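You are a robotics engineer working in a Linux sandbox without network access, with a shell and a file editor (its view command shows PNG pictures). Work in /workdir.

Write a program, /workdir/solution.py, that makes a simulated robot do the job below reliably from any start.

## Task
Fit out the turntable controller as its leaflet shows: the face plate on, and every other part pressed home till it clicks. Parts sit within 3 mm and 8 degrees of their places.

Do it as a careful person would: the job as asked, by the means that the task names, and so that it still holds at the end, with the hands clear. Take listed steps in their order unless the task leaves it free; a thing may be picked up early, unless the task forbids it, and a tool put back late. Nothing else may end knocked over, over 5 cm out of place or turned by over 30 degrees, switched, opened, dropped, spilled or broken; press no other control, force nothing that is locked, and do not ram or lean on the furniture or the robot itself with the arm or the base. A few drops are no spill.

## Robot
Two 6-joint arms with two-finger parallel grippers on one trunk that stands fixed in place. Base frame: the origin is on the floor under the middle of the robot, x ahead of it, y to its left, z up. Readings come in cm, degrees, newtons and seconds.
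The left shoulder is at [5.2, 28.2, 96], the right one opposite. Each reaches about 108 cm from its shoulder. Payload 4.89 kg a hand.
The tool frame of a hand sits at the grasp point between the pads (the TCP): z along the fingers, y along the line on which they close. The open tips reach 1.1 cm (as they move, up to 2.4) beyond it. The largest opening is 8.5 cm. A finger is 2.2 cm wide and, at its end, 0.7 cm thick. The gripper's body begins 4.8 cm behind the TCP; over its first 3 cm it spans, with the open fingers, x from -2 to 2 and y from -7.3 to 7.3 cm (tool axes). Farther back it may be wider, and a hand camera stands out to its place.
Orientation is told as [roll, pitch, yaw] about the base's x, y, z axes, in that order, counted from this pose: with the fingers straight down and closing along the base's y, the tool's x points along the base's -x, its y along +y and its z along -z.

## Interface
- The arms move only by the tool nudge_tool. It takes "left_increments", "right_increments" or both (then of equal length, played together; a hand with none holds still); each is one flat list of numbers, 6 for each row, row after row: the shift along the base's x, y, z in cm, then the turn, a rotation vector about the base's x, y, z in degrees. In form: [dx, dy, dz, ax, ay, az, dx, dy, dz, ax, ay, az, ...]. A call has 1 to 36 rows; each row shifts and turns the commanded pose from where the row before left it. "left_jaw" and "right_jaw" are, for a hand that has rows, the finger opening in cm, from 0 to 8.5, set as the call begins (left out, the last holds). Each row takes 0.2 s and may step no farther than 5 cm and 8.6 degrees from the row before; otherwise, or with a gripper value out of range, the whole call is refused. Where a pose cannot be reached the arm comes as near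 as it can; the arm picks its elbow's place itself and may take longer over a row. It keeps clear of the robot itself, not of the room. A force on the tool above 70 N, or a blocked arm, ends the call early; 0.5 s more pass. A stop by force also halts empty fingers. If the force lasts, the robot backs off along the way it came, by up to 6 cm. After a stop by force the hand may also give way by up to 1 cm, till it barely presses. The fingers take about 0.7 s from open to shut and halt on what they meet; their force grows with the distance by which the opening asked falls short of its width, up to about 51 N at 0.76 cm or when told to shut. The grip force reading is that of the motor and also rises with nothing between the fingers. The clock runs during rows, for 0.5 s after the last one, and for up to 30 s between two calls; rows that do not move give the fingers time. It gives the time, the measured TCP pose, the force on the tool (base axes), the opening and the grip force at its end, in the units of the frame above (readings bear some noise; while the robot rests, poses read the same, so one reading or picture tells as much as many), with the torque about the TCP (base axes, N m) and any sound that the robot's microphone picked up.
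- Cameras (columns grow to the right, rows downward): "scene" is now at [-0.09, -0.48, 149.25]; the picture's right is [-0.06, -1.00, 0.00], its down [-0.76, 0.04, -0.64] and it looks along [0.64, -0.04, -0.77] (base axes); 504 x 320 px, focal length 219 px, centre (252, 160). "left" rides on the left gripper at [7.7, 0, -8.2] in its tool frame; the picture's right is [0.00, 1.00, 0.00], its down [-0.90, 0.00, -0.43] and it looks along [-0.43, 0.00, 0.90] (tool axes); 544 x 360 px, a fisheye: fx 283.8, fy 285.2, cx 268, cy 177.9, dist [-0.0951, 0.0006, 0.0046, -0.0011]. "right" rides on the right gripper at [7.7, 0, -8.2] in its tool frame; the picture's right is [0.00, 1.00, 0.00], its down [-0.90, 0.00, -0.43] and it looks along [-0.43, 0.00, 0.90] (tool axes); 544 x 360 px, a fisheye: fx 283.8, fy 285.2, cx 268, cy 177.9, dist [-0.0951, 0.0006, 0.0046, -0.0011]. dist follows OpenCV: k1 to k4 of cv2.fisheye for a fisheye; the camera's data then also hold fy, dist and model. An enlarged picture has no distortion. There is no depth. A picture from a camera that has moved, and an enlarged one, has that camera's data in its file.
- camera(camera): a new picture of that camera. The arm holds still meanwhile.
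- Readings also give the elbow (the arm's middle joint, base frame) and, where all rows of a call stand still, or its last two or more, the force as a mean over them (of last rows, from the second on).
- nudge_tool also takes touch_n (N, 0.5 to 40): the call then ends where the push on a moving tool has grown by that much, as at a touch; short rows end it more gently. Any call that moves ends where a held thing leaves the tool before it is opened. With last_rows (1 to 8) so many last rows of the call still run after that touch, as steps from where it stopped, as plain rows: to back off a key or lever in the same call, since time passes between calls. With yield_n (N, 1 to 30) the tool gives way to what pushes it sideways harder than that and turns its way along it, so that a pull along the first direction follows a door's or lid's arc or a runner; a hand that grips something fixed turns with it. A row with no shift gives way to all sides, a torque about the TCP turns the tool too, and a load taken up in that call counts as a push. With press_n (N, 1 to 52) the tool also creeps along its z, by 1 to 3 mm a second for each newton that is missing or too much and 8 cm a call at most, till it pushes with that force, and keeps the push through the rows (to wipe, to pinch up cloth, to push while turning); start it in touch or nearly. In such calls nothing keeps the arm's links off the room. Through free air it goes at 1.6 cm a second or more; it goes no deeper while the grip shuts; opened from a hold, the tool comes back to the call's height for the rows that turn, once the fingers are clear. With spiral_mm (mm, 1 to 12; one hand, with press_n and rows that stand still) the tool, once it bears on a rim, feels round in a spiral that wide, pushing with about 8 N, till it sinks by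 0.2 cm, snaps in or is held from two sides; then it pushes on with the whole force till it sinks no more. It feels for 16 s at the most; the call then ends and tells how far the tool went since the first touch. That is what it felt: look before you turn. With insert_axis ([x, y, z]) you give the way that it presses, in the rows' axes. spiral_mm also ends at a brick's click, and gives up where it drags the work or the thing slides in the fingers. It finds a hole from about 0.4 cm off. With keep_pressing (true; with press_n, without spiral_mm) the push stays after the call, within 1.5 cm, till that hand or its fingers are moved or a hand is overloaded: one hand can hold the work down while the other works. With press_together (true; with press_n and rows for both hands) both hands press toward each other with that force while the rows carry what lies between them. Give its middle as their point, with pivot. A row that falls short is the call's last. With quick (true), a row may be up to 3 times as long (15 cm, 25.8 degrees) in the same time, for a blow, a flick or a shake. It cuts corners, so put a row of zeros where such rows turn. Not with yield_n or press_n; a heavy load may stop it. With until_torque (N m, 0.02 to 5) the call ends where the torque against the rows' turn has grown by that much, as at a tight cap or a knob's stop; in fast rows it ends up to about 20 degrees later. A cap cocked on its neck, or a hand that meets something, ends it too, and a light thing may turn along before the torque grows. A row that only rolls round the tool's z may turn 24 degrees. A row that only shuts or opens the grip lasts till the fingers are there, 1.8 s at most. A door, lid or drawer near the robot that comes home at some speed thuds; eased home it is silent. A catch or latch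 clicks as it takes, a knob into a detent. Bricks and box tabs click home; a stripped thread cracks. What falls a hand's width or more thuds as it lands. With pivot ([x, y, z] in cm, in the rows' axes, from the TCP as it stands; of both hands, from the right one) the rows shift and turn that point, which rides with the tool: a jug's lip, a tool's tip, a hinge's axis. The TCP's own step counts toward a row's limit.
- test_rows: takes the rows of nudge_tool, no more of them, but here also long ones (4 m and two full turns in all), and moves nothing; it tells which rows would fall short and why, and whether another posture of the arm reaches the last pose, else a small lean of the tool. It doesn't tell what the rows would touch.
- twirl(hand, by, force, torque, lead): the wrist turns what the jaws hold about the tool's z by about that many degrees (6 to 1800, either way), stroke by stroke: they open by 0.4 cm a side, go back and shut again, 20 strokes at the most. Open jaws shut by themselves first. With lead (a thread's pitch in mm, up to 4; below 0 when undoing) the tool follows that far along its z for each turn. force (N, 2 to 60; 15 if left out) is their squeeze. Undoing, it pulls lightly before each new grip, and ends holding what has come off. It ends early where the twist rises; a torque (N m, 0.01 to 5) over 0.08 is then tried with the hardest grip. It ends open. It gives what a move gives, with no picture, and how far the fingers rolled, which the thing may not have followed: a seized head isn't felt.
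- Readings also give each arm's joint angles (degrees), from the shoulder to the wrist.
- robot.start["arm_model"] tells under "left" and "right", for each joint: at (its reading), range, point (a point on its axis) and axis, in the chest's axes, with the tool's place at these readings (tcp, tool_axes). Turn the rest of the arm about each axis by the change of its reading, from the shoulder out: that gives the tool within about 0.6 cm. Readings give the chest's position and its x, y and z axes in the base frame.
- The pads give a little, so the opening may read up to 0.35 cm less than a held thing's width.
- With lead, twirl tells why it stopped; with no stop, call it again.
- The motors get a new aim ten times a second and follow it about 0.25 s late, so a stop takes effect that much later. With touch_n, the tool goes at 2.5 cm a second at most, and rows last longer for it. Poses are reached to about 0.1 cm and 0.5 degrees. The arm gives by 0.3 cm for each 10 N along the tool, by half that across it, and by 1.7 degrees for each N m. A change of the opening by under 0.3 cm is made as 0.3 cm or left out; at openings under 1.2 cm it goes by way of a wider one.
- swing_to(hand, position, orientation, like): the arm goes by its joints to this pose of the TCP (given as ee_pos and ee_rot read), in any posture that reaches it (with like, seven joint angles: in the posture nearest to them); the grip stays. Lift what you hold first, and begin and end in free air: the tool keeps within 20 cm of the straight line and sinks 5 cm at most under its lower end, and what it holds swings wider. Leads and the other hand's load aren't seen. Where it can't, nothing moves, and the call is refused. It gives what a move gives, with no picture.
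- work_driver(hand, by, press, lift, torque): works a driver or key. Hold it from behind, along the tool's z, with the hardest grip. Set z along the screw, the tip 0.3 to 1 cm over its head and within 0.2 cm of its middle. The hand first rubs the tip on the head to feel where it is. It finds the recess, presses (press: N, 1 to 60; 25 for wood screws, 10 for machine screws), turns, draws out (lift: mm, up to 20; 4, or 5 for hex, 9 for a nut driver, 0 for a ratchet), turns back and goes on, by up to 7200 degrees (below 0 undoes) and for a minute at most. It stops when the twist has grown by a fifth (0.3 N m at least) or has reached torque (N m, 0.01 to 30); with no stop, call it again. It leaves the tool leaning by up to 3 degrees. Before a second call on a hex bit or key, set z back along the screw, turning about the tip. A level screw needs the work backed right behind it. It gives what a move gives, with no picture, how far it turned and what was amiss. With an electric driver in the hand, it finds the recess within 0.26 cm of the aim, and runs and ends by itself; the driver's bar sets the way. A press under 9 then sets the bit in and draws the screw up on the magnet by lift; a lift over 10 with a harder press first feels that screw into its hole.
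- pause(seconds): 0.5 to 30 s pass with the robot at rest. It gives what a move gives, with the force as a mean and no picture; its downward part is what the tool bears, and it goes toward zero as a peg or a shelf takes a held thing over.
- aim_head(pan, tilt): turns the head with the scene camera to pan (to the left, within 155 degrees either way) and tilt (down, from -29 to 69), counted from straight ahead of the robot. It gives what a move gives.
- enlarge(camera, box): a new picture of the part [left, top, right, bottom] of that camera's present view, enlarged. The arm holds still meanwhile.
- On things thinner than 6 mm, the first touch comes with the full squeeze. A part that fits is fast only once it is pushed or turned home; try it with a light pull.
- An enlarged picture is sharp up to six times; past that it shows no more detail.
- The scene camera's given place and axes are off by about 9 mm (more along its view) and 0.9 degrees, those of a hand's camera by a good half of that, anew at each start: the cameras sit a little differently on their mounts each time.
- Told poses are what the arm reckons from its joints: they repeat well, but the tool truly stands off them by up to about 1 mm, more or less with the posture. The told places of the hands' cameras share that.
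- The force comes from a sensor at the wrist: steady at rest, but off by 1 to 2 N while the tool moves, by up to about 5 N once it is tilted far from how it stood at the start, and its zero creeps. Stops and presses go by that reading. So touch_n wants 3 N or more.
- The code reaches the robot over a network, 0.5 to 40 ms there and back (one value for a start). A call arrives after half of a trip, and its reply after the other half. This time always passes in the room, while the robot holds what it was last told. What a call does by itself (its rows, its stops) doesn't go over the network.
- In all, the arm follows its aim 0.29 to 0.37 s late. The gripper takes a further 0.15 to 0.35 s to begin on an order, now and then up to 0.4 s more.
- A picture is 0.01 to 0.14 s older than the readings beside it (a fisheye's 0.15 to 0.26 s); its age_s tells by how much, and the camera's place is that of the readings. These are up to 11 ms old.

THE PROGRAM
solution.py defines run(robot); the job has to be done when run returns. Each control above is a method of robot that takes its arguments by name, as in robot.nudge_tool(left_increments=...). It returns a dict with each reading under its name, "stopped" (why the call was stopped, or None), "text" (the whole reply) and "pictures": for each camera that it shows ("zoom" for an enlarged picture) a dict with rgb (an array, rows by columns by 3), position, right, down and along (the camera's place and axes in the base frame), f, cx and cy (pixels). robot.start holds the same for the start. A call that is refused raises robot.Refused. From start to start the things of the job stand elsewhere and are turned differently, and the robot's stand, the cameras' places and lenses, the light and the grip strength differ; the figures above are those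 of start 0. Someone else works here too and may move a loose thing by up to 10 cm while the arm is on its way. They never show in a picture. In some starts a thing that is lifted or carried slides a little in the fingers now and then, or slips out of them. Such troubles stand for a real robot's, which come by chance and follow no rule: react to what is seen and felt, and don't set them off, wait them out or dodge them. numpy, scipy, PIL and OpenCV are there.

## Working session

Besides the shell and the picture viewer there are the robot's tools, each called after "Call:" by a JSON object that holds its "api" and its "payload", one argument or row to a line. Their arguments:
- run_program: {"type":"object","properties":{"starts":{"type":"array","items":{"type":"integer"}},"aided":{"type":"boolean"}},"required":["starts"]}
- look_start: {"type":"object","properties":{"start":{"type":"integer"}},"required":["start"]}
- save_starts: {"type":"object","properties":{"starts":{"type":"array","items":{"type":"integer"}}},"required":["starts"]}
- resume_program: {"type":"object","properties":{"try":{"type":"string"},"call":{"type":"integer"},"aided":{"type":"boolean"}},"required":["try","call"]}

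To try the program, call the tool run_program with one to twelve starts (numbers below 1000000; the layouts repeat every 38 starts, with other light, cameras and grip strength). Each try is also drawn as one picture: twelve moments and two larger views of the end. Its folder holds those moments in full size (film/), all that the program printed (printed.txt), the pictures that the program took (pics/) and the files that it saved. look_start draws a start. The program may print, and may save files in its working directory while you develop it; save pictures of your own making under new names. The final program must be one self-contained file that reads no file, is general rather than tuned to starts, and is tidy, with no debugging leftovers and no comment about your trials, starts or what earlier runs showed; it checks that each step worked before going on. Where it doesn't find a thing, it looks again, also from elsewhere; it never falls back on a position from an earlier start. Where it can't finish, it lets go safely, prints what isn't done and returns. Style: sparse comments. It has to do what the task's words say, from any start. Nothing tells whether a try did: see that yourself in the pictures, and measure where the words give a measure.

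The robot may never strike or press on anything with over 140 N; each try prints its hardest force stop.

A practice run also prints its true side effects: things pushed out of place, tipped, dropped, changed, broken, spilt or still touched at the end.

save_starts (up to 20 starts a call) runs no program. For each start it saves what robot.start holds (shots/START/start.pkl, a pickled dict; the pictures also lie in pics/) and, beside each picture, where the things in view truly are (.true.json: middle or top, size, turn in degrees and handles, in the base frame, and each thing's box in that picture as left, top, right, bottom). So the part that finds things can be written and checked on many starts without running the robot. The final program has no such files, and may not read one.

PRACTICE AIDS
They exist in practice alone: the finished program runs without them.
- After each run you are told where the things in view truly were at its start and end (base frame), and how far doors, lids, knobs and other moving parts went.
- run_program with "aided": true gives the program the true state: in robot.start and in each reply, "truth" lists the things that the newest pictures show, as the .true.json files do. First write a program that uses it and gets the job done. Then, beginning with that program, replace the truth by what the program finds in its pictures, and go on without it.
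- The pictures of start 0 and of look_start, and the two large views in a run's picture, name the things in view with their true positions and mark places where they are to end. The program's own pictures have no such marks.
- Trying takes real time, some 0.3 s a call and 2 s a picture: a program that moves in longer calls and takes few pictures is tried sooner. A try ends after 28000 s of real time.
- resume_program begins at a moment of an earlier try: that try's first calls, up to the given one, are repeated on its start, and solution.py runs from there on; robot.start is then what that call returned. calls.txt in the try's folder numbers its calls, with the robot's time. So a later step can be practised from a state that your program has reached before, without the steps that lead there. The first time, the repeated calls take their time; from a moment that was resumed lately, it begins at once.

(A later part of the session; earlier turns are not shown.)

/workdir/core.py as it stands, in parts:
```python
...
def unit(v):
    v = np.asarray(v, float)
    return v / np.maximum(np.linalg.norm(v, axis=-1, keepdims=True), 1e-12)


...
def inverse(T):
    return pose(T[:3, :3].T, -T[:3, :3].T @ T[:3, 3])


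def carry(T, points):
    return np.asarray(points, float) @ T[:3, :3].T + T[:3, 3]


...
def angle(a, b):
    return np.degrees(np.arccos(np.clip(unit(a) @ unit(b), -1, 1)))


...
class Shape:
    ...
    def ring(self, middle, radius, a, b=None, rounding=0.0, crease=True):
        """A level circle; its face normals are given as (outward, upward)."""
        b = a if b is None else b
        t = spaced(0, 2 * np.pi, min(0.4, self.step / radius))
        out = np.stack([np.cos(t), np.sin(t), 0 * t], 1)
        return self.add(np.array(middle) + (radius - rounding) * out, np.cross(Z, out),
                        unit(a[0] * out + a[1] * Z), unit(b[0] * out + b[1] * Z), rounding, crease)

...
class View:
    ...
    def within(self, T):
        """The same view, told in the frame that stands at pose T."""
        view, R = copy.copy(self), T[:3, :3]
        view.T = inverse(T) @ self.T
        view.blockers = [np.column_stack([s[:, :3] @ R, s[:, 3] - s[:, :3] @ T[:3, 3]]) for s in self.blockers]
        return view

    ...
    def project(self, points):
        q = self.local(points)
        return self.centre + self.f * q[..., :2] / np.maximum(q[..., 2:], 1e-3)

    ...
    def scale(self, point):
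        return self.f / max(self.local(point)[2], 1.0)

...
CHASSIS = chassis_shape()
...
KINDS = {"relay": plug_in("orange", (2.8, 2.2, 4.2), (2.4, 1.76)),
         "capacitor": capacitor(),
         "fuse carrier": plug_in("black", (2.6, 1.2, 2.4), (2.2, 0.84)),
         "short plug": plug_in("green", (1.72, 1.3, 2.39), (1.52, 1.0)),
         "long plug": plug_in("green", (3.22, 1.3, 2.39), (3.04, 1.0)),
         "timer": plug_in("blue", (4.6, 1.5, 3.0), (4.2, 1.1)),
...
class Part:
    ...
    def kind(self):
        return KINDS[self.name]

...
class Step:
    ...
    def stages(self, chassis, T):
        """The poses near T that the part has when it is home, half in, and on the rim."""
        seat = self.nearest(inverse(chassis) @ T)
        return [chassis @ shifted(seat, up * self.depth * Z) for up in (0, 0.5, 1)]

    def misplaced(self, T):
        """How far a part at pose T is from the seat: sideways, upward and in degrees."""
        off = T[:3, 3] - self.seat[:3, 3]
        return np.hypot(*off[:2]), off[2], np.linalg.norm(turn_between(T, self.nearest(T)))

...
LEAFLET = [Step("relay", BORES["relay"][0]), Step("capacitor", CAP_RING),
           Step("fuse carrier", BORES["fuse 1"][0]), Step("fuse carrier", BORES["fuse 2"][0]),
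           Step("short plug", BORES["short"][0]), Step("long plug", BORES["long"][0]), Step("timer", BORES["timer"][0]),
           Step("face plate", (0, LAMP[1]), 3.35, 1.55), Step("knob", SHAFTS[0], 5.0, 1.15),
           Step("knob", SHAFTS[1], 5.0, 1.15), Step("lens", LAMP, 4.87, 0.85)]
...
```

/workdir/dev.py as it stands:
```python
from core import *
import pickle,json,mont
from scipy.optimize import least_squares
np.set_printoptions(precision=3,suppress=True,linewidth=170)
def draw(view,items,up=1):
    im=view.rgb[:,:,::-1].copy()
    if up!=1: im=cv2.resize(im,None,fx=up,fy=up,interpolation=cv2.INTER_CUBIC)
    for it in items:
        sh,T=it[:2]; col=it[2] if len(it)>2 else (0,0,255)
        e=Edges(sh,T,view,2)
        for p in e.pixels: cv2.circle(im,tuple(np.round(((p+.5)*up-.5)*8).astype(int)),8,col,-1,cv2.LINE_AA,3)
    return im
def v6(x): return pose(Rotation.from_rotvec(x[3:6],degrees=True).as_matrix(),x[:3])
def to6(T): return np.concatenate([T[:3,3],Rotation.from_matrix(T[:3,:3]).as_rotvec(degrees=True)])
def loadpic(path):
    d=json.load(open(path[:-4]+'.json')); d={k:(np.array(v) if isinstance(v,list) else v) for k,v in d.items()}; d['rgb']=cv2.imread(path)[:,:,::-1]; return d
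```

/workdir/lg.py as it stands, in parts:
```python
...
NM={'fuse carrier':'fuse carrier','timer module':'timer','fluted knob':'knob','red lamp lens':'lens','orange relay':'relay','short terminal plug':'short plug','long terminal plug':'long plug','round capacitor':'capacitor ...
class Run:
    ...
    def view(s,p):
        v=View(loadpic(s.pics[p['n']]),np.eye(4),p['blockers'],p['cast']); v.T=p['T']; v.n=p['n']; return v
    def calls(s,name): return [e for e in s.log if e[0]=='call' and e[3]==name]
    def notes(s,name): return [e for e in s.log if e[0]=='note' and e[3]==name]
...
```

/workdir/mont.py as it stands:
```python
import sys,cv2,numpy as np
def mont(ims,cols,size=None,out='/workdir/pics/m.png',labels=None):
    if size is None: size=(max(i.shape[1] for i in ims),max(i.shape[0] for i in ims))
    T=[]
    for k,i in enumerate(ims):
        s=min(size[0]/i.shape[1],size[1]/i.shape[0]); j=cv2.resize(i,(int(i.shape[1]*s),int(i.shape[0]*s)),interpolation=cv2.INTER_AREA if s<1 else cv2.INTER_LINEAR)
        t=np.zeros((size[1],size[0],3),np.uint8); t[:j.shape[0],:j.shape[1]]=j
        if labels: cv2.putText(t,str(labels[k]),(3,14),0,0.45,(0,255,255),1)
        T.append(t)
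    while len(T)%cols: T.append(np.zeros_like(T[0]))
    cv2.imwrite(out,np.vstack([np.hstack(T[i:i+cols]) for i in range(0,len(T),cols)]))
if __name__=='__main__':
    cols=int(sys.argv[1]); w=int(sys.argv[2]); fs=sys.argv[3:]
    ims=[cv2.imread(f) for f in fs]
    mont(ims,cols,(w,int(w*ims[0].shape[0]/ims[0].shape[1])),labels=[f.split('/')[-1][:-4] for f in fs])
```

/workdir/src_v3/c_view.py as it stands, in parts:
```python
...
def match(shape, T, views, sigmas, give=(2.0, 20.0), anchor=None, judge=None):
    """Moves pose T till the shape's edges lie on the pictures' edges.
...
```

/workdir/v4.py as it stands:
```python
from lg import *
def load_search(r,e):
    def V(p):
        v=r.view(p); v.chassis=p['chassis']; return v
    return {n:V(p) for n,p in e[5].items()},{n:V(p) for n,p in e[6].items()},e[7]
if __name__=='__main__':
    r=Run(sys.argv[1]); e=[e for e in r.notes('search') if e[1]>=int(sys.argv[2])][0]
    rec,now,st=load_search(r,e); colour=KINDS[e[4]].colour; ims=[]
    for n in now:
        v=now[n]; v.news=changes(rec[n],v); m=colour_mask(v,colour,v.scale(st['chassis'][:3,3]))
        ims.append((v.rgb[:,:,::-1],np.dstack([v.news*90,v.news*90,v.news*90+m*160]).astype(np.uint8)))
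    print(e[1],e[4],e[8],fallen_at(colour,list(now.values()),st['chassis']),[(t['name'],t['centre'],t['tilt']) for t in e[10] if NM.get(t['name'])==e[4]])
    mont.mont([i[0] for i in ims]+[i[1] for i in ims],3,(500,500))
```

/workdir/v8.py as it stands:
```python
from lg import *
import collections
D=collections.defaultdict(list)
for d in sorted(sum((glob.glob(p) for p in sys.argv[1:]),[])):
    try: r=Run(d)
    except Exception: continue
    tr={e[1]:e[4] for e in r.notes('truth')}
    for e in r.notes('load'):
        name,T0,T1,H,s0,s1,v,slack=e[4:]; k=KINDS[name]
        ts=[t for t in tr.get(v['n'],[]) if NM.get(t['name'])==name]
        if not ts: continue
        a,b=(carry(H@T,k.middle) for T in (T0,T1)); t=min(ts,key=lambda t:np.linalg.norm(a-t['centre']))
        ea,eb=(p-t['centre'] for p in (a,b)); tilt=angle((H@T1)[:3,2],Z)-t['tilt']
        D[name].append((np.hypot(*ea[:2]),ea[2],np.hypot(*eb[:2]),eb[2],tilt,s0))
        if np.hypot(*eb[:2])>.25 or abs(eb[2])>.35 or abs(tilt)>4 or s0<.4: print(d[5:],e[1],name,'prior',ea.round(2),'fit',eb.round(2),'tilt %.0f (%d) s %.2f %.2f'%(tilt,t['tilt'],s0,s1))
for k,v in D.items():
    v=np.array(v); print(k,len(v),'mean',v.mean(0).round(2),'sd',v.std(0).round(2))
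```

```bash
cd /workdir; cat src/c_view.py src/g_colour.py; python3 - <<'E'
from lg import *
r=Run('runs/020_start26'); e=r.notes('review')[-1]
vs=[r.view(p) for p in e[4].values()]; st=e[5]; ch=st['chassis']; step=LEAFLET[7]
for T in step.stages(ch,ch@step.seat):
    U,s=match(step.kind.shape,T,vs,(0.14,0.08,0.05,0.03),(0.3,5)); print(np.round(step.misplaced(inverse(ch)@U),2),s)
U,s=match(step.kind.shape,ch@step.seat,vs,(0.14,0.08,0.05,0.03),(0.3,5))
for i,v in enumerate(vs): cv2.imwrite(f'pics/a{i}.png',draw(v,[(CHASSIS,ch,(0,255,255)),(step.kind.shape,U)]))
E
python3 mont.py 3 640 pics/a0.png pics/a1.png pics/a2.png
```

```text
# ---------------------------------------------------------------- matching shapes to pictures

def told_camera(picture):
    axes = np.column_stack([picture["right"], picture["down"], picture["along"]])
    return pose(Rotation.from_matrix(axes).as_matrix(), picture["position"])


class View:
    """An undistorted picture, where it was taken from, and the solids that block it."""

    def __init__(self, picture, correction=np.eye(4), blockers=(), cast=np.zeros(2)):
        self.rgb = np.ascontiguousarray(picture["rgb"])
        self.soft = cv2.GaussianBlur(self.rgb.astype(np.float32), (0, 0), 0.9)
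        self.cast = cast
        self.f = picture["f"]
        self.centre = np.array([picture["cx"], picture["cy"]]) - 0.5
        self.size = np.array(self.rgb.shape[1::-1])
        self.told = told_camera(picture)
        self.T = self.told @ correction
        self.blockers = list(blockers)
        self.news = None

    @property
    def eye(self):
        return self.T[:3, 3]

    def within(self, T):
        """The same view, told in the frame that stands at pose T."""
        view, R = copy.copy(self), T[:3, :3]
        view.T = inverse(T) @ self.T
        view.blockers = [np.column_stack([s[:, :3] @ R, s[:, 3] - s[:, :3] @ T[:3, 3]]) for s in self.blockers]
        return view

    def local(self, points):
        return (np.asarray(points, float) - self.eye) @ self.T[:3, :3]

    def project(self, points):
        q = self.local(points)
        return self.centre + self.f * q[..., :2] / np.maximum(q[..., 2:], 1e-3)

    def rays(self, pixels):
        q = (np.asarray(pixels, float) - self.centre) / self.f
        return unit(np.concatenate([q, np.ones_like(q[..., :1])], -1) @ self.T[:3, :3].T)

    def on_level(self, pixels, z):
        d = self.rays(pixels)
        return self.eye + d * (z - self.eye[2]) / np.minimum(d[..., 2:], -1e-3)

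    def shows(self, pixels, border=3):
        return ((pixels > border) & (pixels < self.size - 1 - border)).all(-1)

    def scale(self, point):
        return self.f / max(self.local(point)[2], 1.0)

    def unblocked(self):
        grid = np.stack(np.meshgrid(*(spaced(0, n, 8) for n in self.size)), -1)
        covered = hidden(self.eye + 20 * self.rays(grid.reshape(-1, 2)), self.eye, self.blockers)
        return cv2.resize(np.float32(~covered).reshape(grid.shape[:2]), tuple(self.size.tolist()))

    def sample(self, pixels, image=None):
        px = np.asarray(pixels, np.float32)
        return cv2.remap(self.soft if image is None else image, px[..., 0], px[..., 1],
                         cv2.INTER_LINEAR, borderMode=cv2.BORDER_REPLICATE)


class Edges:
    """A shape's visible edges in one view, with the picture's contrast across each."""

    def __init__(self, shape, T, view, reach, judge=None):
        rows, points, across, contour = shape.outline(carry(inverse(T), view.eye))
        world = carry(T, points)
        pixels = view.project(world)
        keep = view.shows(pixels) & ~hidden(world, view.eye, view.blockers)
        self.view, self.rows, self.points = view, rows[keep], points[keep]
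        self.contour, self.pixels = contour[keep], pixels[keep]
        if not keep.any():
            return
        ray = unit(world[keep] - view.eye)
        out = across[keep] @ T[:3, :3].T
        along = view.project(world[keep] + 0.01 * np.cross(ray, out)) - self.pixels
        self.normal = unit(along[:, ::-1] * [1, -1])
        self.normal[((view.project(world[keep] + 0.01 * out) - self.pixels) * self.normal).sum(1) < 0] *= -1
        stride = max(1.0, reach / 14)
        steps = np.arange(-int(reach / stride) - 2, int(reach / stride) + 3) * stride
        line = self.pixels[:, None] + steps[None, :, None] * self.normal[:, None]
        side = 2.0 * self.normal[:, None, ::-1] * [1, -1]
        colour = (view.sample(line - side) + view.sample(line) + view.sample(line + side)) / 3
        change = np.linalg.norm(colour[:, 2:] - colour[:, :-2], axis=2)
        change /= np.sqrt(colour[:, 1:-1].mean(2) / 128 + 0.1)
        low, mid, high = change[:, :-2], change[:, 1:-1], change[:, 2:]
        peak = (mid > low) & (mid >= high) & view.shows(line[:, 2:-2], 1)
        self.offset = steps[2:-2] + stride * 0.5 * (low - high) / np.minimum(low - 2 * mid + high, -1e-6) * peak
        self.strength = peak * mid ** 2 / (mid ** 2 + 14.0 ** 2)
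        if judge:
            self.strength *= judge(self, colour)

    def pull(self, pixels, sigma):
        """For edges now at these pixels: the way to the likeliest match, and how sure it is."""
        gap = self.offset - ((pixels - self.pixels) * self.normal).sum(1)[:, None]
        weight = self.strength * np.exp(-0.5 * (gap / sigma) ** 2)
        total = weight.sum(1)
        return (weight * gap).sum(1) / (total + 1e-9), total / (total + 0.25), weight.max(1)


def match(shape, T, views, sigmas, give=(2.0, 20.0), anchor=None, judge=None):
    """Moves pose T till the shape's edges lie on the pictures' edges.

    sigmas: the search widths in cm, round by round. give: how far the pose may stray from the
    anchor, in cm and degrees (one value each, or one for each of the base's axes).
    Returns the pose and the share of its edges that the pictures bear out.
    """
    anchor = T if anchor is None else anchor
    stiffness = 1 / np.concatenate([np.broadcast_to(give[0], 3), np.radians(np.broadcast_to(give[1], 3))]) ** 2
    support = []
    for sigma in sigmas:
        widths = [max(sigma * v.scale(T[:3, 3]), 0.9) for v in views]
        found = [(Edges(shape, T, v, 2.5 * w + 1, judge), w) for v, w in zip(views, widths)]
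        for _ in range(3):
            stray = np.concatenate([anchor[:3, 3] - T[:3, 3], np.radians(turn_between(T, anchor))])
            H, g, support = np.diag(stiffness), stiffness * stray, []
            for edges, width in found:
                if not len(edges.rows):
                    continue
                view, world = edges.view, carry(T, edges.points)
                gap, sure, best = edges.pull(view.project(world), width)
                q = view.local(world)
                slope = np.column_stack([edges.normal, -(edges.normal * q[:, :2]).sum(1) / q[:, 2]])
                slope = (slope * view.f / q[:, 2:]) @ view.T[:3, :3].T
                J = np.hstack([slope, np.cross(world - T[:3, 3], slope)])
                w = sure / (2 * width) ** 2
                H, g = H + (J.T * w) @ J, g + J.T @ (w * gap)
                support.append(best)
            d = np.linalg.solve(H, g)
            T = pose(cv2.Rodrigues(d[3:])[0] @ T[:3, :3], T[:3, 3] + d[:3])
    return T, float(np.concatenate(support).mean()) if support else 0.0


# ---------------------------------------------------------------- colours

BOARD_TINT = np.array([-0.23, 0.16])
HUES = {"red": (0, 24), "orange": (-52, 26), "green": (-148, 30), "purple": (70, 38), "blue": (130, 24)}


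def tint(rgb):
    """Red and blue against green, as logarithms: zero for grey, and the same in sun and shade."""
    level = np.log(rgb + 4.0)
    return level[..., ::2] - level[..., 1:2]


def colour_cast(view, board):
    """A camera's cast, from the commonest tint on the work board; the old value where little of that shows."""
    points = carry(board, [(x, y, 0) for x in range(-29, 30) for y in range(-13, 14)])
    pixels = view.project(points)
    seen = view.shows(pixels) & ~hidden(points, view.eye, view.blockers)
    tints = tint(view.sample(pixels[None])[0]) - BOARD_TINT
    tints = tints[seen & (np.linalg.norm(tints, axis=1) < 0.27)]
    alike = np.linalg.norm(tints[:, None] - tints, axis=2) < 0.06
    if alike.sum(1).max(initial=0) < 80:
        return view.cast
    return np.median(tints[alike[alike.sum(1).argmax()]], axis=0)


def surroundings(view, scale):
    """The prevailing colour of the 8 cm round each pixel; scale is in pixels per cm."""
    small = cv2.resize(view.rgb, None, fx=min(1, 3 / scale), fy=min(1, 3 / scale), interpolation=cv2.INTER_AREA)
    ground = cv2.medianBlur(cv2.copyMakeBorder(small, *[12] * 4, cv2.BORDER_REFLECT), 25)[12:-12, 12:-12]
    return cv2.resize(np.float32(ground) + 1, view.rgb.shape[1::-1])


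def colour_mask(view, colour, scale, strict=False):
    """The pixels of a colour; in a view that tells what is new, only the new ones. Strict leaves out shadows."""
    tints = tint(cv2.GaussianBlur(view.soft, (0, 0), 0.8)) - view.cast
    u, v = tints[..., 0], tints[..., 1]
    depth = np.hypot(u, v)
    if colour == "board":
        mask = np.linalg.norm(tints - 0.95 * BOARD_TINT, axis=2) < 0.13
    elif colour in ("white", "black") and view.news is not None:
        mask = depth < (0.19 if colour == "white" else np.interp(view.soft.max(2), (25, 55), (0.6, 0.22)))
    elif colour == "white":
        mask = (depth < 0.12) & (view.soft.mean(2) > 70)
    elif colour == "black":
        ground, dark = surroundings(view, scale), 0.42 if strict else 0.6
        ratio = view.soft.mean(2) / ground.mean(2)
        greyer = (tint(ground) - view.cast - tints) @ unit(BOARD_TINT) > 0.14
        mask = ((depth < 0.17) & (ratio < np.where(greyer, 0.88, dark))) | ((depth < 0.5) & (ratio < 0.6 * dark))
    else:
        hue, width = HUES[colour]
        mask = (np.abs((np.degrees(np.arctan2(v, u)) - hue + 180) % 360 - 180) < width) & (depth > 0.27)
        if colour == "blue":
            mask &= v + 0.45 * u > 0.16
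    return np.uint8(mask if view.news is None else mask & (view.news > strict))


def blobs(mask, scale, thin=0.2):
    """The outlines of a mask's patches, without anything thinner than so many cm."""
    size = 2 * int(thin * scale / 2) + 1
    mask = cv2.morphologyEx(mask, cv2.MORPH_CLOSE, np.ones((3, 3), np.uint8))
    for outline in cv2.findContours(mask, cv2.RETR_EXTERNAL, cv2.CHAIN_APPROX_NONE)[0]:
        if cv2.contourArea(outline) > 0.02 * scale ** 2:
            cv2.drawContours(mask, [outline], 0, 1, -1)
    mask = cv2.morphologyEx(mask, cv2.MORPH_OPEN, cv2.getStructuringElement(cv2.MORPH_ELLIPSE, (size, size)))
    found = cv2.findContours(mask, cv2.RETR_EXTERNAL, cv2.CHAIN_APPROX_NONE)[0]
    return [c[:, 0].astype(np.float32) for c in found if cv2.contourArea(c) > 0.3 * scale ** 2]


def footprint(points):
    """The pose and size of the smallest level rectangle round these points, with x along its length."""
    middle, size, yaw = cv2.minAreaRect(np.float32(points[:, :2]))
    return pose(turn(Z, yaw + 90 * (size[1] > size[0])), (*middle, points[:, 2].mean())), np.sort(size)[::-1]


def outline_near(view, colour, point, reach, strict=False):
    """The patch of this colour that lies at a point, or within reach of it."""
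    scale, pixel = view.scale(point), tuple(view.project(point))
    found = blobs(colour_mask(view, colour, scale, strict), scale, 0.55 if colour == "black" else 0.2)
    found = [(cv2.pointPolygonTest(cv2.convexHull(c), pixel, True) / scale, c) for c in found]
    inside, outline = max(found, key=lambda pair: pair[0], default=(-99, None))
    return outline if inside > -reach else None
[ 0.11 -0.    1.22] 0.5656644546268503
[0.09 0.3  0.7 ] 0.4288365455915381
[0.01 1.26 2.73] 0.26203563076331166
```

View /workdir/pics/m.png

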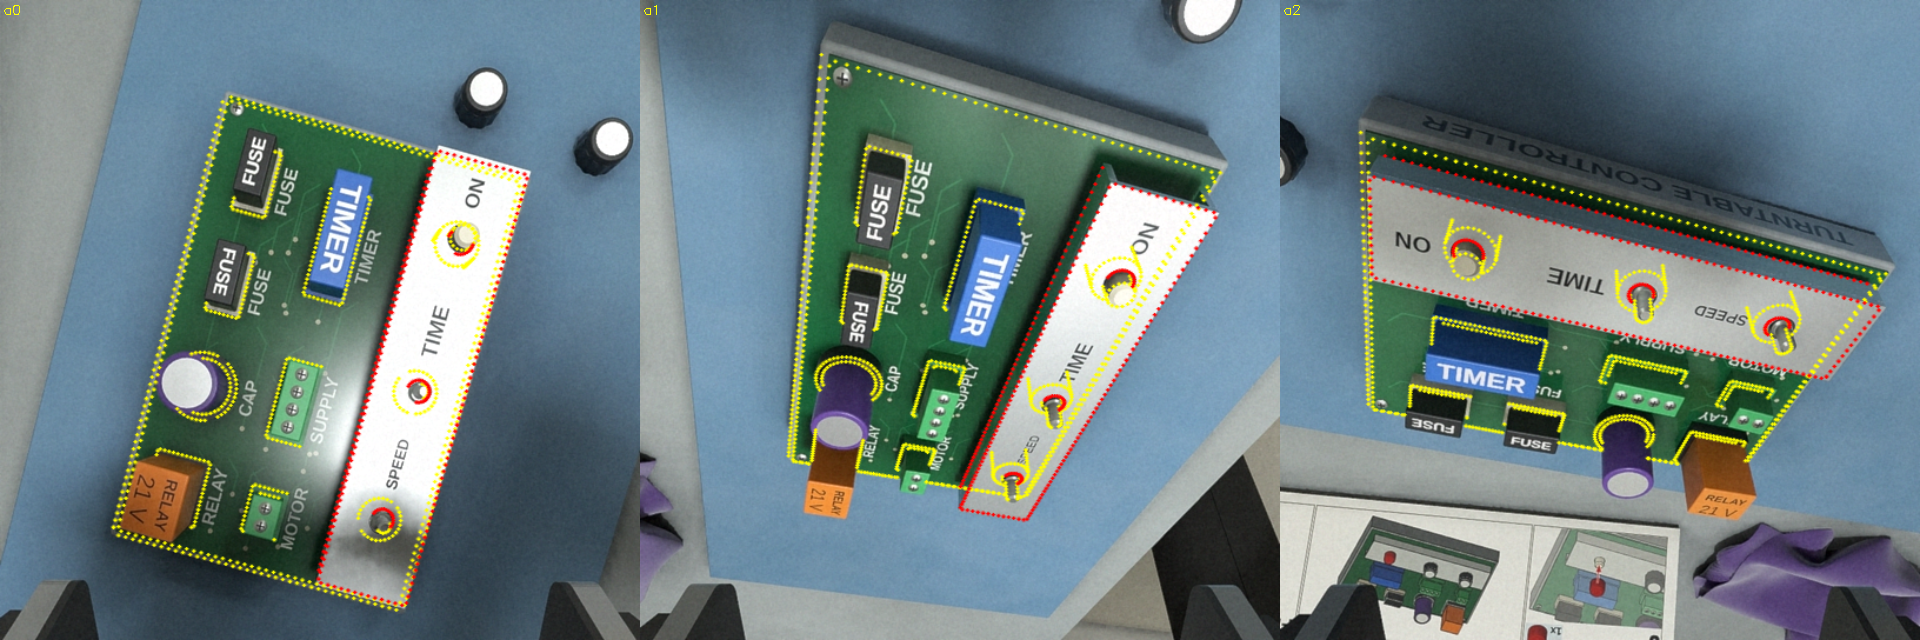

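```bash
cd /workdir; python3 v8.py 'runs/020_*' 'runs/019_start1*' 'runs/019_start[69]' | cut -c1-150; python3 tr.py runs/020_start26 | grep calib; python3 - <<'E'
from lg import *
r=Run('runs/020_start26')
print([round(e[5][1],2) for e in r.calls('firm_match') if len(e[4][2])==3])
r=Run('runs/020_start28'); i=0
for e in r.notes('load'):
    if e[1] in(434,437,478):
        name,T0,T1,H,s0,s1,v,slack=e[4:]; v=r.view(v); k=KINDS[name]; print(e[1],s0,s1)
        im=draw(v,[(k.shape,H@T0,(255,0,0)),(k.shape,H@T1)],3); c=(v.project(carry(H@T0,k.middle))*3).astype(int); s=int(v.scale(carry(H@T0,k.middle))*3*2.6)
        raw=cv2.resize(v.rgb[:,:,::-1],None,fx=3,fy=3,interpolation=cv2.INTER_CUBIC)
        for j,m in enumerate((im,raw)): cv2.imwrite(f'pics/a{i+3*j}.png',m[max(c[1]-s,0):c[1]+s,max(c[0]-s,0):c[0]+s])
        i+=1
E
python3 mont.py 3 500 pics/a[0-5].png
```

```text
019_start11 364 short plug prior [ 0.07 -0.03 -0.14] fit [ 0.11 -0.11 -0.05] tilt 4 (1) s 0.48 0.48
019_start11 665 lens prior [ 0.09  0.14 -0.1 ] fit [ 0.08  0.17 -0.13] tilt -4 (5) s 0.75 0.75
019_start17 212 fuse carrier prior [0.01 0.01 0.34] fit [-0.03 -0.01 -0.02] tilt 4 (0) s 0.68 0.68
019_start17 354 short plug prior [ 0.04 -0.08 -0.06] fit [-0.11 -0.06  0.02] tilt 19 (1) s 0.34 0.57
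019_start17 357 short plug prior [-0.03  0.01  0.07] fit [-0.03  0.03  0.09] tilt -20 (20) s 0.49 0.49
019_start9 64 relay prior [0.06 0.02 0.01] fit [ 0.21  0.22 -0.06] tilt 7 (1) s 0.82 0.82
020_start10 65 relay prior [-0.05  0.04 -0.06] fit [-0.1   0.22 -0.05] tilt 4 (1) s 0.68 0.68
020_start21 161 capacitor prior [-0.16 -0.19  0.24] fit [-0.17 -0.19  0.24] tilt -0 (1) s 0.74 0.74
020_start21 421 short plug prior [-0.08 -0.1   0.18] fit [-0.11 -0.18  0.2 ] tilt 4 (0) s 0.70 0.70
020_start26 488 long plug prior [-0.09  0.08  0.25] fit [-0.17  0.21  0.27] tilt 3 (1) s 0.57 0.57
020_start26 508 long plug prior [ 0.05 -0.06  0.02] fit [ 0.22 -0.13  0.22] tilt 1 (2) s 0.63 0.63
020_start26 511 long plug prior [ 0.13 -0.14  0.2 ] fit [ 0.18 -0.18  0.27] tilt -2 (2) s 0.63 0.63
020_start26 549 timer prior [ 0.05 -0.18 -0.01] fit [ 0.17 -0.25  0.1 ] tilt 0 (91) s 0.76 0.76
020_start27 308 fuse carrier prior [ 0.21 -0.14 -0.19] fit [ 0.18 -0.08 -0.37] tilt 3 (0) s 0.82 0.82
020_start28 66 relay prior [ 0.06 -0.08  0.04] fit [ 0.29 -0.   -0.12] tilt 5 (1) s 0.76 0.76
020_start28 232 fuse carrier prior [ 0.09 -0.15 -0.01] fit [ 0.18 -0.18 -0.07] tilt -1 (3) s 0.56 0.56
020_start28 434 short plug prior [ 0.18 -0.15 -0.15] fit [ 0.19 -0.1  -0.95] tilt 26 (1) s 0.38 0.58
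020_start28 437 short plug prior [-0.14  0.27 -0.91] fit [-0.16  0.24 -0.89] tilt -25 (26) s 0.56 0.56
020_start28 513 long plug prior [ 0.06  0.01 -0.13] fit [-0.09  0.06 -0.06] tilt 4 (0) s 0.64 0.64
020_start29 417 short plug prior [-0.02  0.09 -0.08] fit [-0.02  0.   -0.  ] tilt 4 (0) s 0.56 0.56
020_start30 756 lens prior [-0.08  0.04 -0.02] fit [ 0.05 -0.03 -0.24] tilt 4 (0) s 0.82 0.82
020_start7 878 lens prior [-0.06 -0.1  -0.04] fit [ 0.01 -0.08  0.  ] tilt -4 (6) s 0.77 0.77
relay 60 mean [ 0.1  -0.08  0.11 -0.15  0.17  0.68] sd [0.05 0.13 0.06 0.07 1.64 0.07]
capacitor 60 mean [ 0.08  0.08  0.1   0.09 -0.13  0.78] sd [0.05 0.08 0.06 0.09 0.54 0.05]
fuse carrier 128 mean [ 0.08 -0.04  0.11 -0.11  0.16  0.63] sd [0.05 0.1  0.05 0.1  1.44 0.11]
short plug 64 mean [ 0.09 -0.04  0.1  -0.08  0.29  0.57] sd [0.05 0.14 0.06 0.18 6.01 0.1 ]
long plug 62 mean [0.09 0.   0.1  0.01 0.4  0.59] sd [0.05 0.09 0.06 0.11 1.41 0.07]
timer 64 mean [ 0.08 -0.04  0.08 -0.06  0.44  0.63] sd [0.05 0.08 0.05 0.1  0.84 0.06]
face plate 38 mean [ 0.08  0.05  0.08  0.04 -0.3   0.73] sd [0.03 0.09 0.04 0.09 0.78 0.04]
knob 74 mean [ 0.07 -0.    0.08  0.   -0.04  0.84] sd [0.04 0.06 0.04 0.06 1.52 0.05]
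lens 43 mean [ 0.08 -0.04  0.11 -0.09 -0.69  0.77] sd [0.05 0.11 0.05 0.09 1.92 0.07]
18 calib [-0.18 -0.32 -0.07  0.16  0.09  0.1 ] 0.021
110 calib [-0.22  0.18 -1.44 -0.34  0.24 -0.33] 0.026
[0.56, 0.5, 0.51, 0.5, 0.49, 0.49, 0.49, 0.47, 0.48]
434 0.37714094875275633 0.5821933391471913
437 0.5567173752816682 0.5567173752816682
478 0.5331828130044223 0.5331828130044223
```

View /workdir/pics/m.png

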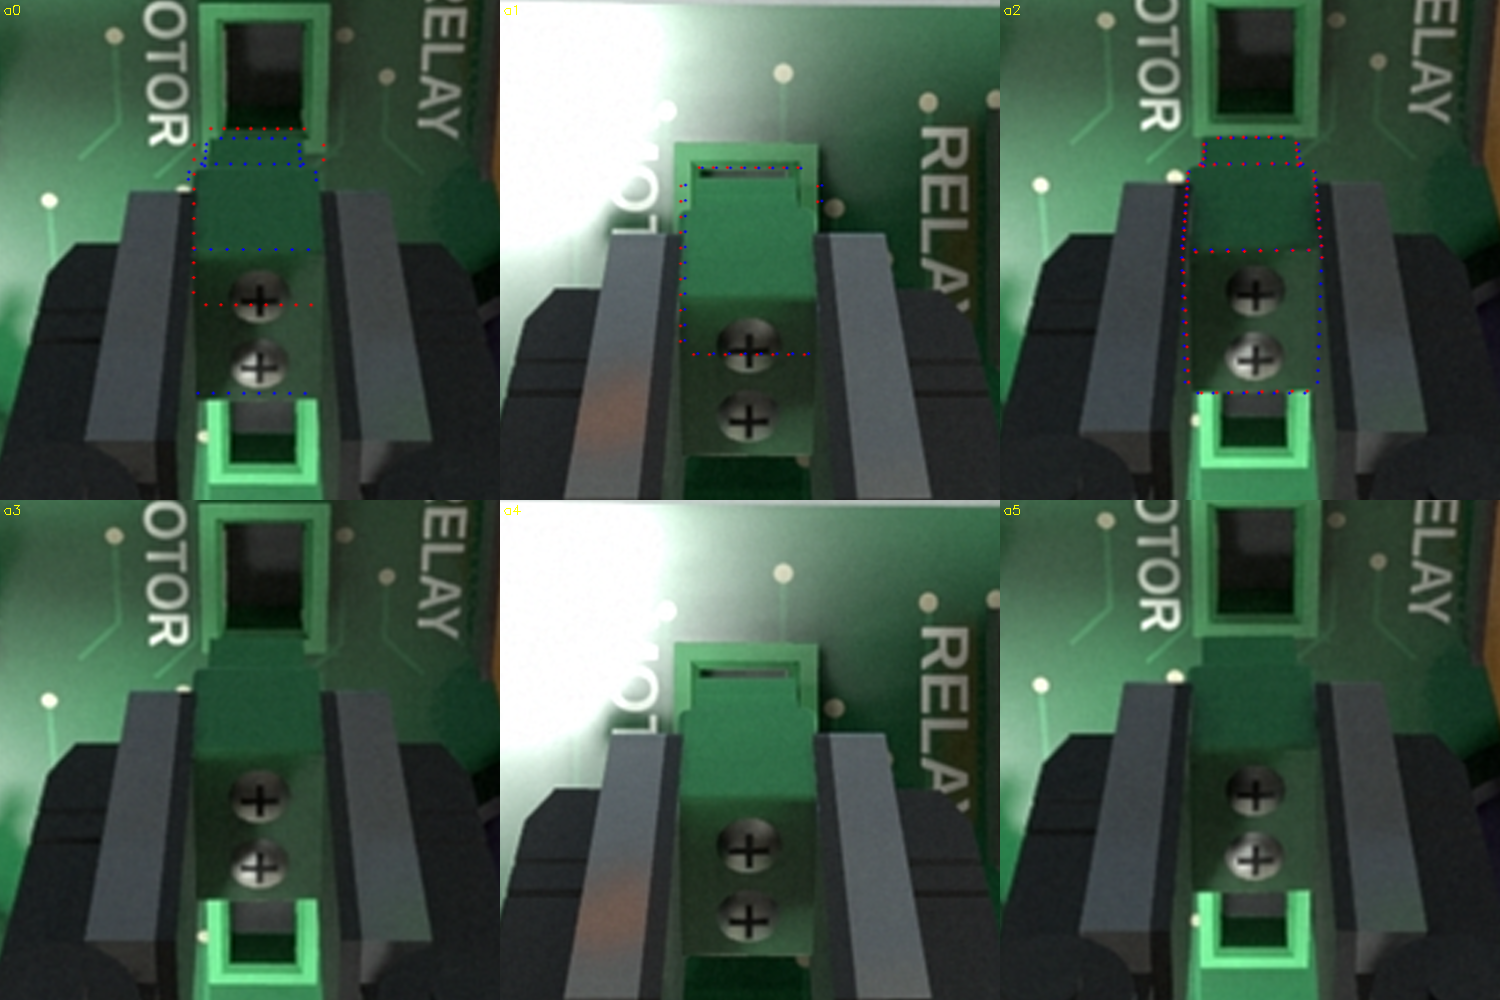

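```bash
cd /workdir; python3 v8.py 'runs/018_*' 'runs/019_start[0234]' | awk '$NF>=0 && $(NF-1)<0.45' | grep prior | cut -c1-150; cat > v9.py <<'E'
from lg import *
for d in sorted(sum((glob.glob(p) for p in sys.argv[1:]),[])):
    r=Run(d); out=[]; sp=[]
    checks={e[1]:e for e in r.notes('check')}
    for e in r.notes('review')[1:]:
        st=e[5]; ch=st['chassis']; k=len(st['fitted'])
        if k>10: continue
        if not(e[1] in checks and checks[e[1]][7]) and not(d.endswith('26') and k==7): continue
        step=LEAFLET[k]; vs=[r.view(p) for p in e[4].values()]
        seat=step.seat
        a=match(step.kind.shape,ch@seat,vs,(0.14,0.08,0.05,0.03),(0.3,5))
        off=[np.linalg.norm(carry(p['chassis'],seat[:3,3])-carry(ch,seat[:3,3])) for p in e[4].values()]
        for v,p in zip(vs,e[4].values()): v.T=ch@inverse(p['chassis'])@v.T
        b=match(step.kind.shape,ch@seat,vs,(0.14,0.08,0.05,0.03),(0.3,5))
        out.append('%.2f/%.2f'%(a[1],b[1])); sp.append(max(off))
    print(d[5:],*out,'spread %.2f'%np.median(sp))
E
python3 v9.py 'runs/020_*'
```

```text
018_start3 371 fuse carrier prior [-0.14 -0.29 -0.31] fit [-0.11 -0.2  -0.31] tilt -48 (52) s 0.42 0.42
018_start3 558 fuse carrier prior [ 0.45 -0.55 -0.23] fit [ 0.52 -0.68 -0.27] tilt -87 (88) s 0.42 0.42
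018_start3 561 fuse carrier prior [ 0.59 -0.66 -0.24] fit [ 0.6  -0.65 -0.25] tilt -86 (88) s 0.38 0.52
018_start3 569 fuse carrier prior [ 0.58 -0.65 -0.22] fit [ 0.75 -0.84 -1.36] tilt -73 (88) s 0.34 0.52
018_start3 573 fuse carrier prior [ 0.18 -1.03 -1.34] fit [ 0.19 -1.08 -1.34] tilt -77 (90) s 0.44 0.44
018_start3 691 short plug prior [-0.04  0.07 -0.17] fit [-0.08  0.02 -0.2 ] tilt 0 (1) s 0.38 0.52
018_start4 419 short plug prior [-0.01 -0.08 -0.12] fit [-0.02 -0.09 -0.16] tilt 0 (1) s 0.39 0.48
018_start8 737 long plug prior [ 0.06 -0.15  0.14] fit [-0.09  0.41  0.52] tilt -14 (88) s 0.35 0.55
019_start0 610 short plug prior [ 0.04  0.02 -0.04] fit [-0.1  -0.   -1.14] tilt 17 (1) s 0.38 0.59
019_start3 478 fuse carrier prior [-0.17  0.34  0.22] fit [-0.14  0.36  0.69] tilt 12 (48) s 0.32 0.55
020_start10 0.81/0.83 0.78/0.81 0.71/0.71 0.74/0.71 0.68/0.68 0.68/0.69 0.78/0.72 0.79/0.77 0.90/0.87 0.86/0.89 0.89/0.88 spread 0.06
020_start20 0.77/0.77 0.75/0.84 0.78/0.75 0.67/0.69 0.77/0.83 0.82/0.83 0.72/0.74 0.74/0.80 0.91/0.95 0.90/0.92 0.91/0.91 spread 0.11
020_start21 0.71/0.74 0.74/0.83 0.69/0.73 0.72/0.76 0.78/0.81 0.77/0.82 0.73/0.77 0.80/0.85 0.84/0.88 0.80/0.90 0.65/0.89 spread 0.09
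020_start26 0.78/0.80 0.70/0.83 0.75/0.73 0.65/0.73 0.67/0.76 0.66/0.69 0.74/0.80 0.57/0.75 spread 0.30
020_start27 0.64/0.75 0.68/0.83 0.64/0.80 0.61/0.78 0.60/0.68 0.64/0.81 0.72/0.81 0.76/0.83 0.83/0.92 0.81/0.93 0.72/0.87 spread 0.11
020_start28 0.79/0.79 0.80/0.79 0.68/0.69 0.71/0.70 0.69/0.71 0.71/0.71 0.74/0.79 0.72/0.79 0.87/0.91 0.88/0.90 0.83/0.87 spread 0.07
020_start29 0.77/0.71 0.83/0.85 0.72/0.74 0.74/0.74 0.69/0.67 0.72/0.74 0.74/0.77 0.84/0.83 0.91/0.92 0.91/0.95 0.86/0.89 spread 0.08
020_start30 0.78/0.80 0.70/0.64 0.70/0.70 0.57/0.70 0.64/0.69 0.73/0.72 0.73/0.73 0.78/0.78 0.84/0.85 0.86/0.85 0.71/0.74 spread 0.05
020_start33 0.70/0.71 0.81/0.83 0.68/0.71 0.71/0.71 0.73/0.73 0.76/0.77 0.70/0.73 0.82/0.80 0.91/0.89 0.90/0.90 0.80/0.87 spread 0.06
020_start36 0.69/0.72 0.75/0.81 0.73/0.76 0.74/0.72 0.66/0.74 0.75/0.79 0.79/0.77 0.85/0.83 0.72/0.87 0.87/0.92 0.86/0.86 spread 0.10
020_start7 0.56/0.73 0.63/0.79 0.77/0.78 0.78/0.76 0.65/0.77 0.73/0.73 0.73/0.81 0.85/0.89 0.82/0.89 0.87/0.90 0.80/0.82 spread 0.07
020_start8 0.68/0.72 0.83/0.82 0.72/0.75 0.72/0.74 0.65/0.65 0.74/0.74 0.71/0.74 0.82/0.83 0.89/0.89 0.89/0.91 0.81/0.87 spread 0.11
```

```bash
cd /workdir; cat > v10.py <<'E'
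from lg import *
for d in sorted(sum((glob.glob(p) for p in sys.argv[1:]),[])):
    r=Run(d); tr={e[1]:e[4] for e in r.notes('truth')}
    for e in r.calls('calibration'):
        t=next((t for n in sorted(tr,key=lambda n:abs(n-e[1])) for t in tr[n] if t['name']=='controller chassis'),None)
        V=e[4][1]; rays=[unit(e[5][1][:3,3]-v['T'][:3,3]) for v in V]
        print(d[5:],e[1],to6(e[5][0]).round(2),'chassis err',(e[5][1][:3,3]-(*t['centre'][:2],t['foot_top_z'][0])).round(2),'misfit %.3f'%e[5][2],'slant',[round(angle(q,-Z)) for q in rays],'mean ray %.2f'%np.linalg.norm(np.mean(rays,0)))
E
python3 v10.py 'runs/020_*' 'runs/019_start1*'
```

```text
019_start11 18 [ 0.03 -0.32  0.37  0.4  -0.43  0.08] chassis err [-0.01 -0.02 -0.08] misfit 0.015 slant [7, 16, 17, 6] mean ray 0.98
019_start12 18 [-0.16 -0.02 -0.07  0.4   0.19 -0.16] chassis err [ 0.01 -0.06 -0.04] misfit 0.009 slant [7, 17, 17, 37] mean ray 0.94
019_start13 17 [-0.22  0.24  0.82  0.37  0.59 -0.25] chassis err [ 0.02  0.01 -0.02] misfit 0.011 slant [5, 16, 16, 21] mean ray 0.98
019_start15 18 [-0.5   0.15  0.17 -0.42  0.06 -0.42] chassis err [-0.02 -0.02 -0.04] misfit 0.015 slant [9, 17, 18, 36] mean ray 0.94
019_start15 146 [ 0.77 -0.42 -0.75 -0.07 -0.2  -0.  ] chassis err [ 0.07 -0.07  0.02] misfit 0.018 slant [22, 17, 17, 17] mean ray 0.96
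019_start17 18 [-0.26 -0.15 -0.04  0.1   0.48  0.35] chassis err [-0.07 -0.07  0.07] misfit 0.014 slant [7, 17, 5, 22] mean ray 0.98
019_start17 272 [ 0.06 -0.2   0.41  0.17 -0.05  0.26] chassis err [-0.04  0.02 -0.04] misfit 0.011 slant [8, 17, 16, 17] mean ray 0.97
020_start10 18 [-0.27 -0.42 -0.69  0.01 -0.25 -0.13] chassis err [-0.06 -0.03  0.02] misfit 0.010 slant [7, 16, 17, 37] mean ray 0.95
020_start10 214 [ 0.04  0.63 -0.69  0.05 -0.04  0.65] chassis err [ 0.03  0.03 -0.07] misfit 0.015 slant [7, 17, 17, 17] mean ray 0.97
020_start20 18 [-0.3   0.31 -0.25 -0.21 -0.41 -0.71] chassis err [-0.08 -0.09  0.08] misfit 0.025 slant [9, 16, 19, 36] mean ray 0.94
020_start20 541 [ 0.61  0.35  0.21 -0.1  -0.54  0.64] chassis err [ 0.11  0.02 -0.04] misfit 0.014 slant [22, 17, 17, 17] mean ray 0.97
020_start21 24 [ 0.46 -0.33  0.36 -0.01  0.68  0.15] chassis err [-0.15 -0.05  0.07] misfit 0.015 slant [6, 18, 5, 15] mean ray 0.98
020_start21 562 [ 0.52 -0.44 -0.41  0.19  0.41  0.04] chassis err [ 0.1   0.02 -0.07] misfit 0.017 slant [8, 17, 17, 17] mean ray 0.97
020_start26 18 [-0.18 -0.32 -0.07  0.16  0.09  0.1 ] chassis err [ 0.05 -0.03  0.27] misfit 0.021 slant [7, 16, 16, 6] mean ray 0.98
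020_start26 110 [-0.22  0.18 -1.44 -0.34  0.24 -0.33] chassis err [-0.08  0.13 -0.05] misfit 0.026 slant [22, 17, 17, 17] mean ray 0.96
020_start27 17 [-0.13  0.11 -0.75 -0.43 -0.04  0.18] chassis err [-0.02  0.05 -0.06] misfit 0.032 slant [5, 18, 18, 23] mean ray 0.97
020_start27 224 [-0.22 -0.27  1.07  0.06 -0.29 -0.08] chassis err [ 0.04 -0.05 -0.07] misfit 0.009 slant [22, 17, 17, 17] mean ray 0.96
020_start28 19 [-0.01  0.15  0.09 -0.24  0.04 -0.15] chassis err [ 0.12 -0.18  0.05] misfit 0.016 slant [8, 17, 17, 37] mean ray 0.95
020_start28 285 [-0.22 -0.03  0.67 -0.46 -0.62  0.07] chassis err [ 0.03 -0.11 -0.16] misfit 0.013 slant [8, 17, 17, 17] mean ray 0.97
020_start29 18 [ 0.36  0.19  0.13 -0.03  0.3  -0.36] chassis err [-0.01  0.01 -0.01] misfit 0.014 slant [23, 18, 16, 9] mean ray 0.98
020_start29 451 [-0.01 -0.51  1.53 -0.07 -0.04 -0.58] chassis err [-0.2   0.03 -0.04] misfit 0.013 slant [22, 17, 17, 17] mean ray 0.98
020_start30 18 [-0.02  0.08 -0.71 -0.09 -0.24  0.03] chassis err [ 0.01  0.07 -0.08] misfit 0.011 slant [8, 17, 18, 6] mean ray 0.98
020_start30 522 [-0.25 -0.22  0.73 -0.11  0.2  -0.17] chassis err [ 0.01  0.04 -0.04] misfit 0.013 slant [22, 17, 17, 17] mean ray 0.96
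020_start33 18 [0.37 0.35 0.45 0.39 0.29 0.04] chassis err [-0.05 -0.07 -0.11] misfit 0.017 slant [8, 18, 5, 37] mean ray 0.96
020_start33 193 [-0.48  0.06  0.84 -0.54 -0.23 -0.02] chassis err [ 0.04  0.01 -0.07] misfit 0.016 slant [23, 17, 17, 37] mean ray 0.94
020_start36 18 [0.12 0.42 0.02 0.09 0.08 0.05] chassis err [ 0.09 -0.06 -0.03] misfit 0.014 slant [8, 17, 17, 17] mean ray 0.97
020_start7 18 [ 0.05 -0.05 -0.35 -0.14 -0.14  0.16] chassis err [-0.1   0.01 -0.05] misfit 0.011 slant [8, 17, 17, 17] mean ray 0.97
020_start7 66 [ 0.47 -0.03  0.21 -0.17 -0.13  0.04] chassis err [-0.04  0.13  0.01] misfit 0.014 slant [7, 17, 17, 17] mean ray 0.97
020_start8 19 [ 0.29  0.02  0.22  0.3  -0.16  0.11] chassis err [ 0.18 -0.01 -0.09] misfit 0.020 slant [7, 17, 16, 37] mean ray 0.94
020_start8 66 [-0.22 -0.08  1.26  0.17 -0.35 -0.36] chassis err [ 0.09 -0.09 -0.01] misfit 0.013 slant [22, 17, 17, 22] mean ray 0.97
```

```bash
cd /workdir; cat > v11.py <<'E'
# replay in-hand fits for plugs with screw rings
from lg import *
import collections
def kind(name,r,dz):
    k=KINDS[name]; s=copy.deepcopy(k.shape); n=2 if 'short' in name else 4
    if r:
        s.step=0.12
        for x in (np.arange(n)-(n-1)/2)*0.76: s.ring((x,0,k.size[2]+dz),r,(0,1))
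    return s
cases=[]
for d in sorted(glob.glob('runs/020_*')+glob.glob('runs/019_start1*')):
    r=Run(d); tr={e[1]:e[4] for e in r.notes('truth')}
    for e in r.notes('load'):
        if 'plug' in e[4] and e[11]>0.15:
            ts=[t for t in tr.get(e[10]['n'],[]) if NM.get(t['name'])==e[4]]
            if ts: cases.append((e[4],e[5],e[7],r.view(e[10]).within(e[7]),ts[0]))
print(len(cases))
for r_,dz in((0,0),(.25,0),(.28,0),(.31,0),(.28,.04),(.28,.08)):
    S={n:kind(n,r_,dz) for n in('short plug','long plug')}; out=[]
    for name,T0,H,v,t in cases:
        T,s=match(S[name],T0,[v],(0.14,0.09,0.05,0.03),((.2,.05,.2),(1,6,1))); e=carry(H@T,KINDS[name].middle)-t['centre']
        out.append((s,np.hypot(*e[:2]),e[2],abs(angle((H@T)[:3,2],Z)-t['tilt'])))
    o=np.array(out); print(r_,dz,'mean',o.mean(0).round(3),'min s %.2f'%o[:,0].min(),'max tilt %.1f'%o[:,3].max())
E
python3 v11.py; cat bench_parts.py | head -30; cat v5.py
```

```text
77
0 0 mean [ 0.598  0.103 -0.035  1.255] min s 0.34 max tilt 4.5
0.25 0 mean [ 0.555  0.109 -0.017  1.268] min s 0.34 max tilt 4.7
0.28 0 mean [ 0.622  0.105 -0.032  1.279] min s 0.39 max tilt 4.8
0.31 0 mean [ 0.58   0.098 -0.084  1.422] min s 0.40 max tilt 5.0
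0.28 0.04 mean [ 0.618  0.105 -0.038  1.106] min s 0.39 max tilt 4.4
0.28 0.08 mean [ 0.604  0.104 -0.057  1.07 ] min s 0.38 max tilt 4.5
from lg import *
import time
ims=[];lab=[];res=[]
for d in sys.argv[1:]:
    r=Run(d); last=None
    for e in r.log:
        if e[0]!='call': continue
        if e[3]=='read_part': last=e
        if e[3]=='inspect':
            if last is not None:
                names,vs,pt,lv=last[4]; t=r.near(pt)
                if np.linalg.norm(pt-t['centre'])<2 and NM[t['name']] in names:
                    vs=[r.view(v) for v in vs]
                    for k in range(2,len(vs)+1):
                        R=read_part(names,vs[:k],pt,lv)
                        if not R: print(d,e[1],k,'none'); continue
                        sc,n,T=R[0]; off=carry(T,KINDS[n].middle)-t['centre']; ok=n==NM[t['name']] and np.abs(off).max()<.3 and abs(angle(T[:3,2],Z)-t['tilt'])<5
                        res.append((n,ok,sc,lead(R)))
                        if not ok or sc<.25 or lead(R)<.1: print(d,e[1],k,t['name'],n,'ok' if ok else 'WRONG','%.2f %.2f'%(sc,lead(R)),round(angle(T[:3,2],Z)),t['tilt'])
            last=None
for n in KINDS:
    a=np.array([x[1:] for x in res if x[0]==n],float)
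    if len(a): print(n,len(a),a[:,0].mean().round(2),'score',np.percentile(a[:,1],[0,50]).round(2),'lead',np.percentile(a[:,2],[0,50]).round(2))
from v4 import *
import time
def cases(pats):
    for d in sorted(sum((glob.glob(p) for p in pats),[])):
        try: r=Run(d)
        except Exception: continue
        for e in r.notes('search'):
            if len(e)<11: continue
            C=e[7]['chassis']; fitted=[carry(C,p['point']) for p in e[7]['fitted']]
            ts=[t for x in r.notes('truth') if e[9]-10<=x[1]<=e[1] for t in x[4]] or e[10]
            ts=[t for t in ts if NM.get(t['name'])==e[4] and (np.abs(carry(inverse(C),t['centre'])[:2])<(11.5,8)).all() and t['centre'][2]>77 and all(np.linalg.norm(f-t['centre'])>.5 for f in fitted)]
            close=[c for c in r.calls('read_part')+r.calls('read_plate') if e[9]<=c[1]<=e[1]]
            close=[p for p in (close[0][4][1 if close[0][3]=='read_part' else 0] if close else []) if p['n']>e[9]]
            yield r,e,(ts[-1] if ts else None),close
def judge(name,T,t):
    k=KINDS[name]; off=np.linalg.norm(carry(T,k.middle)-t['centre']); tilt=angle(T[:3,2],Z)
    return off<.25 and abs(tilt-t['tilt'])<8, f"off {off:.2f} tilt {tilt:.0f}/{t['tilt']}"
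if __name__=='__main__':
    good=n=0
    for r,e,t,close in cases(sys.argv[1:]):
        rec,now,st=load_search(r,e); name=e[4]; b=Bench.__new__(Bench); b.record=rec; b.chassis=st['chassis']; b.board=st['board']; b.loose=[]
        def close_ups(point,count):
            for p in close:
                v=r.view(p); v.news=np.zeros(v.rgb.shape[:2],np.uint8); yield v
        b.close_ups=close_ups; t0=time.time()
        import core; got=[]; _rp=core.read_part
        core.read_part=lambda *a,**k:(got.append(_rp(*a,**k)),got[-1])[1]
        b.inspect=lambda p:print('   beside',p.point.round(1)); C=b.chassis; step=[s for s in LEAFLET][len(st['fitted'])]; ok=b.search_chassis(name,now,[C@shifted(step.seat,u*step.depth*Z) for u in (0,.5,1)]); core.read_part=_rp
        res=judge(name,b.loose[0].T,t) if ok and t else (not ok and not t,'found' if ok else 'none')
        n+=1; good+=res[0]
        print(r.d[5:],e[1],name,len(close),res[1],'sc %.2f lead %.2f'%(got[-1][0][0],lead(got[-1])) if got and got[-1] else '','%.0fs'%(time.time()-t0),'' if res[0] else 'BAD',t and not res[0] and (t['centre'],t['tilt']) or '')
    print(good,n)
```

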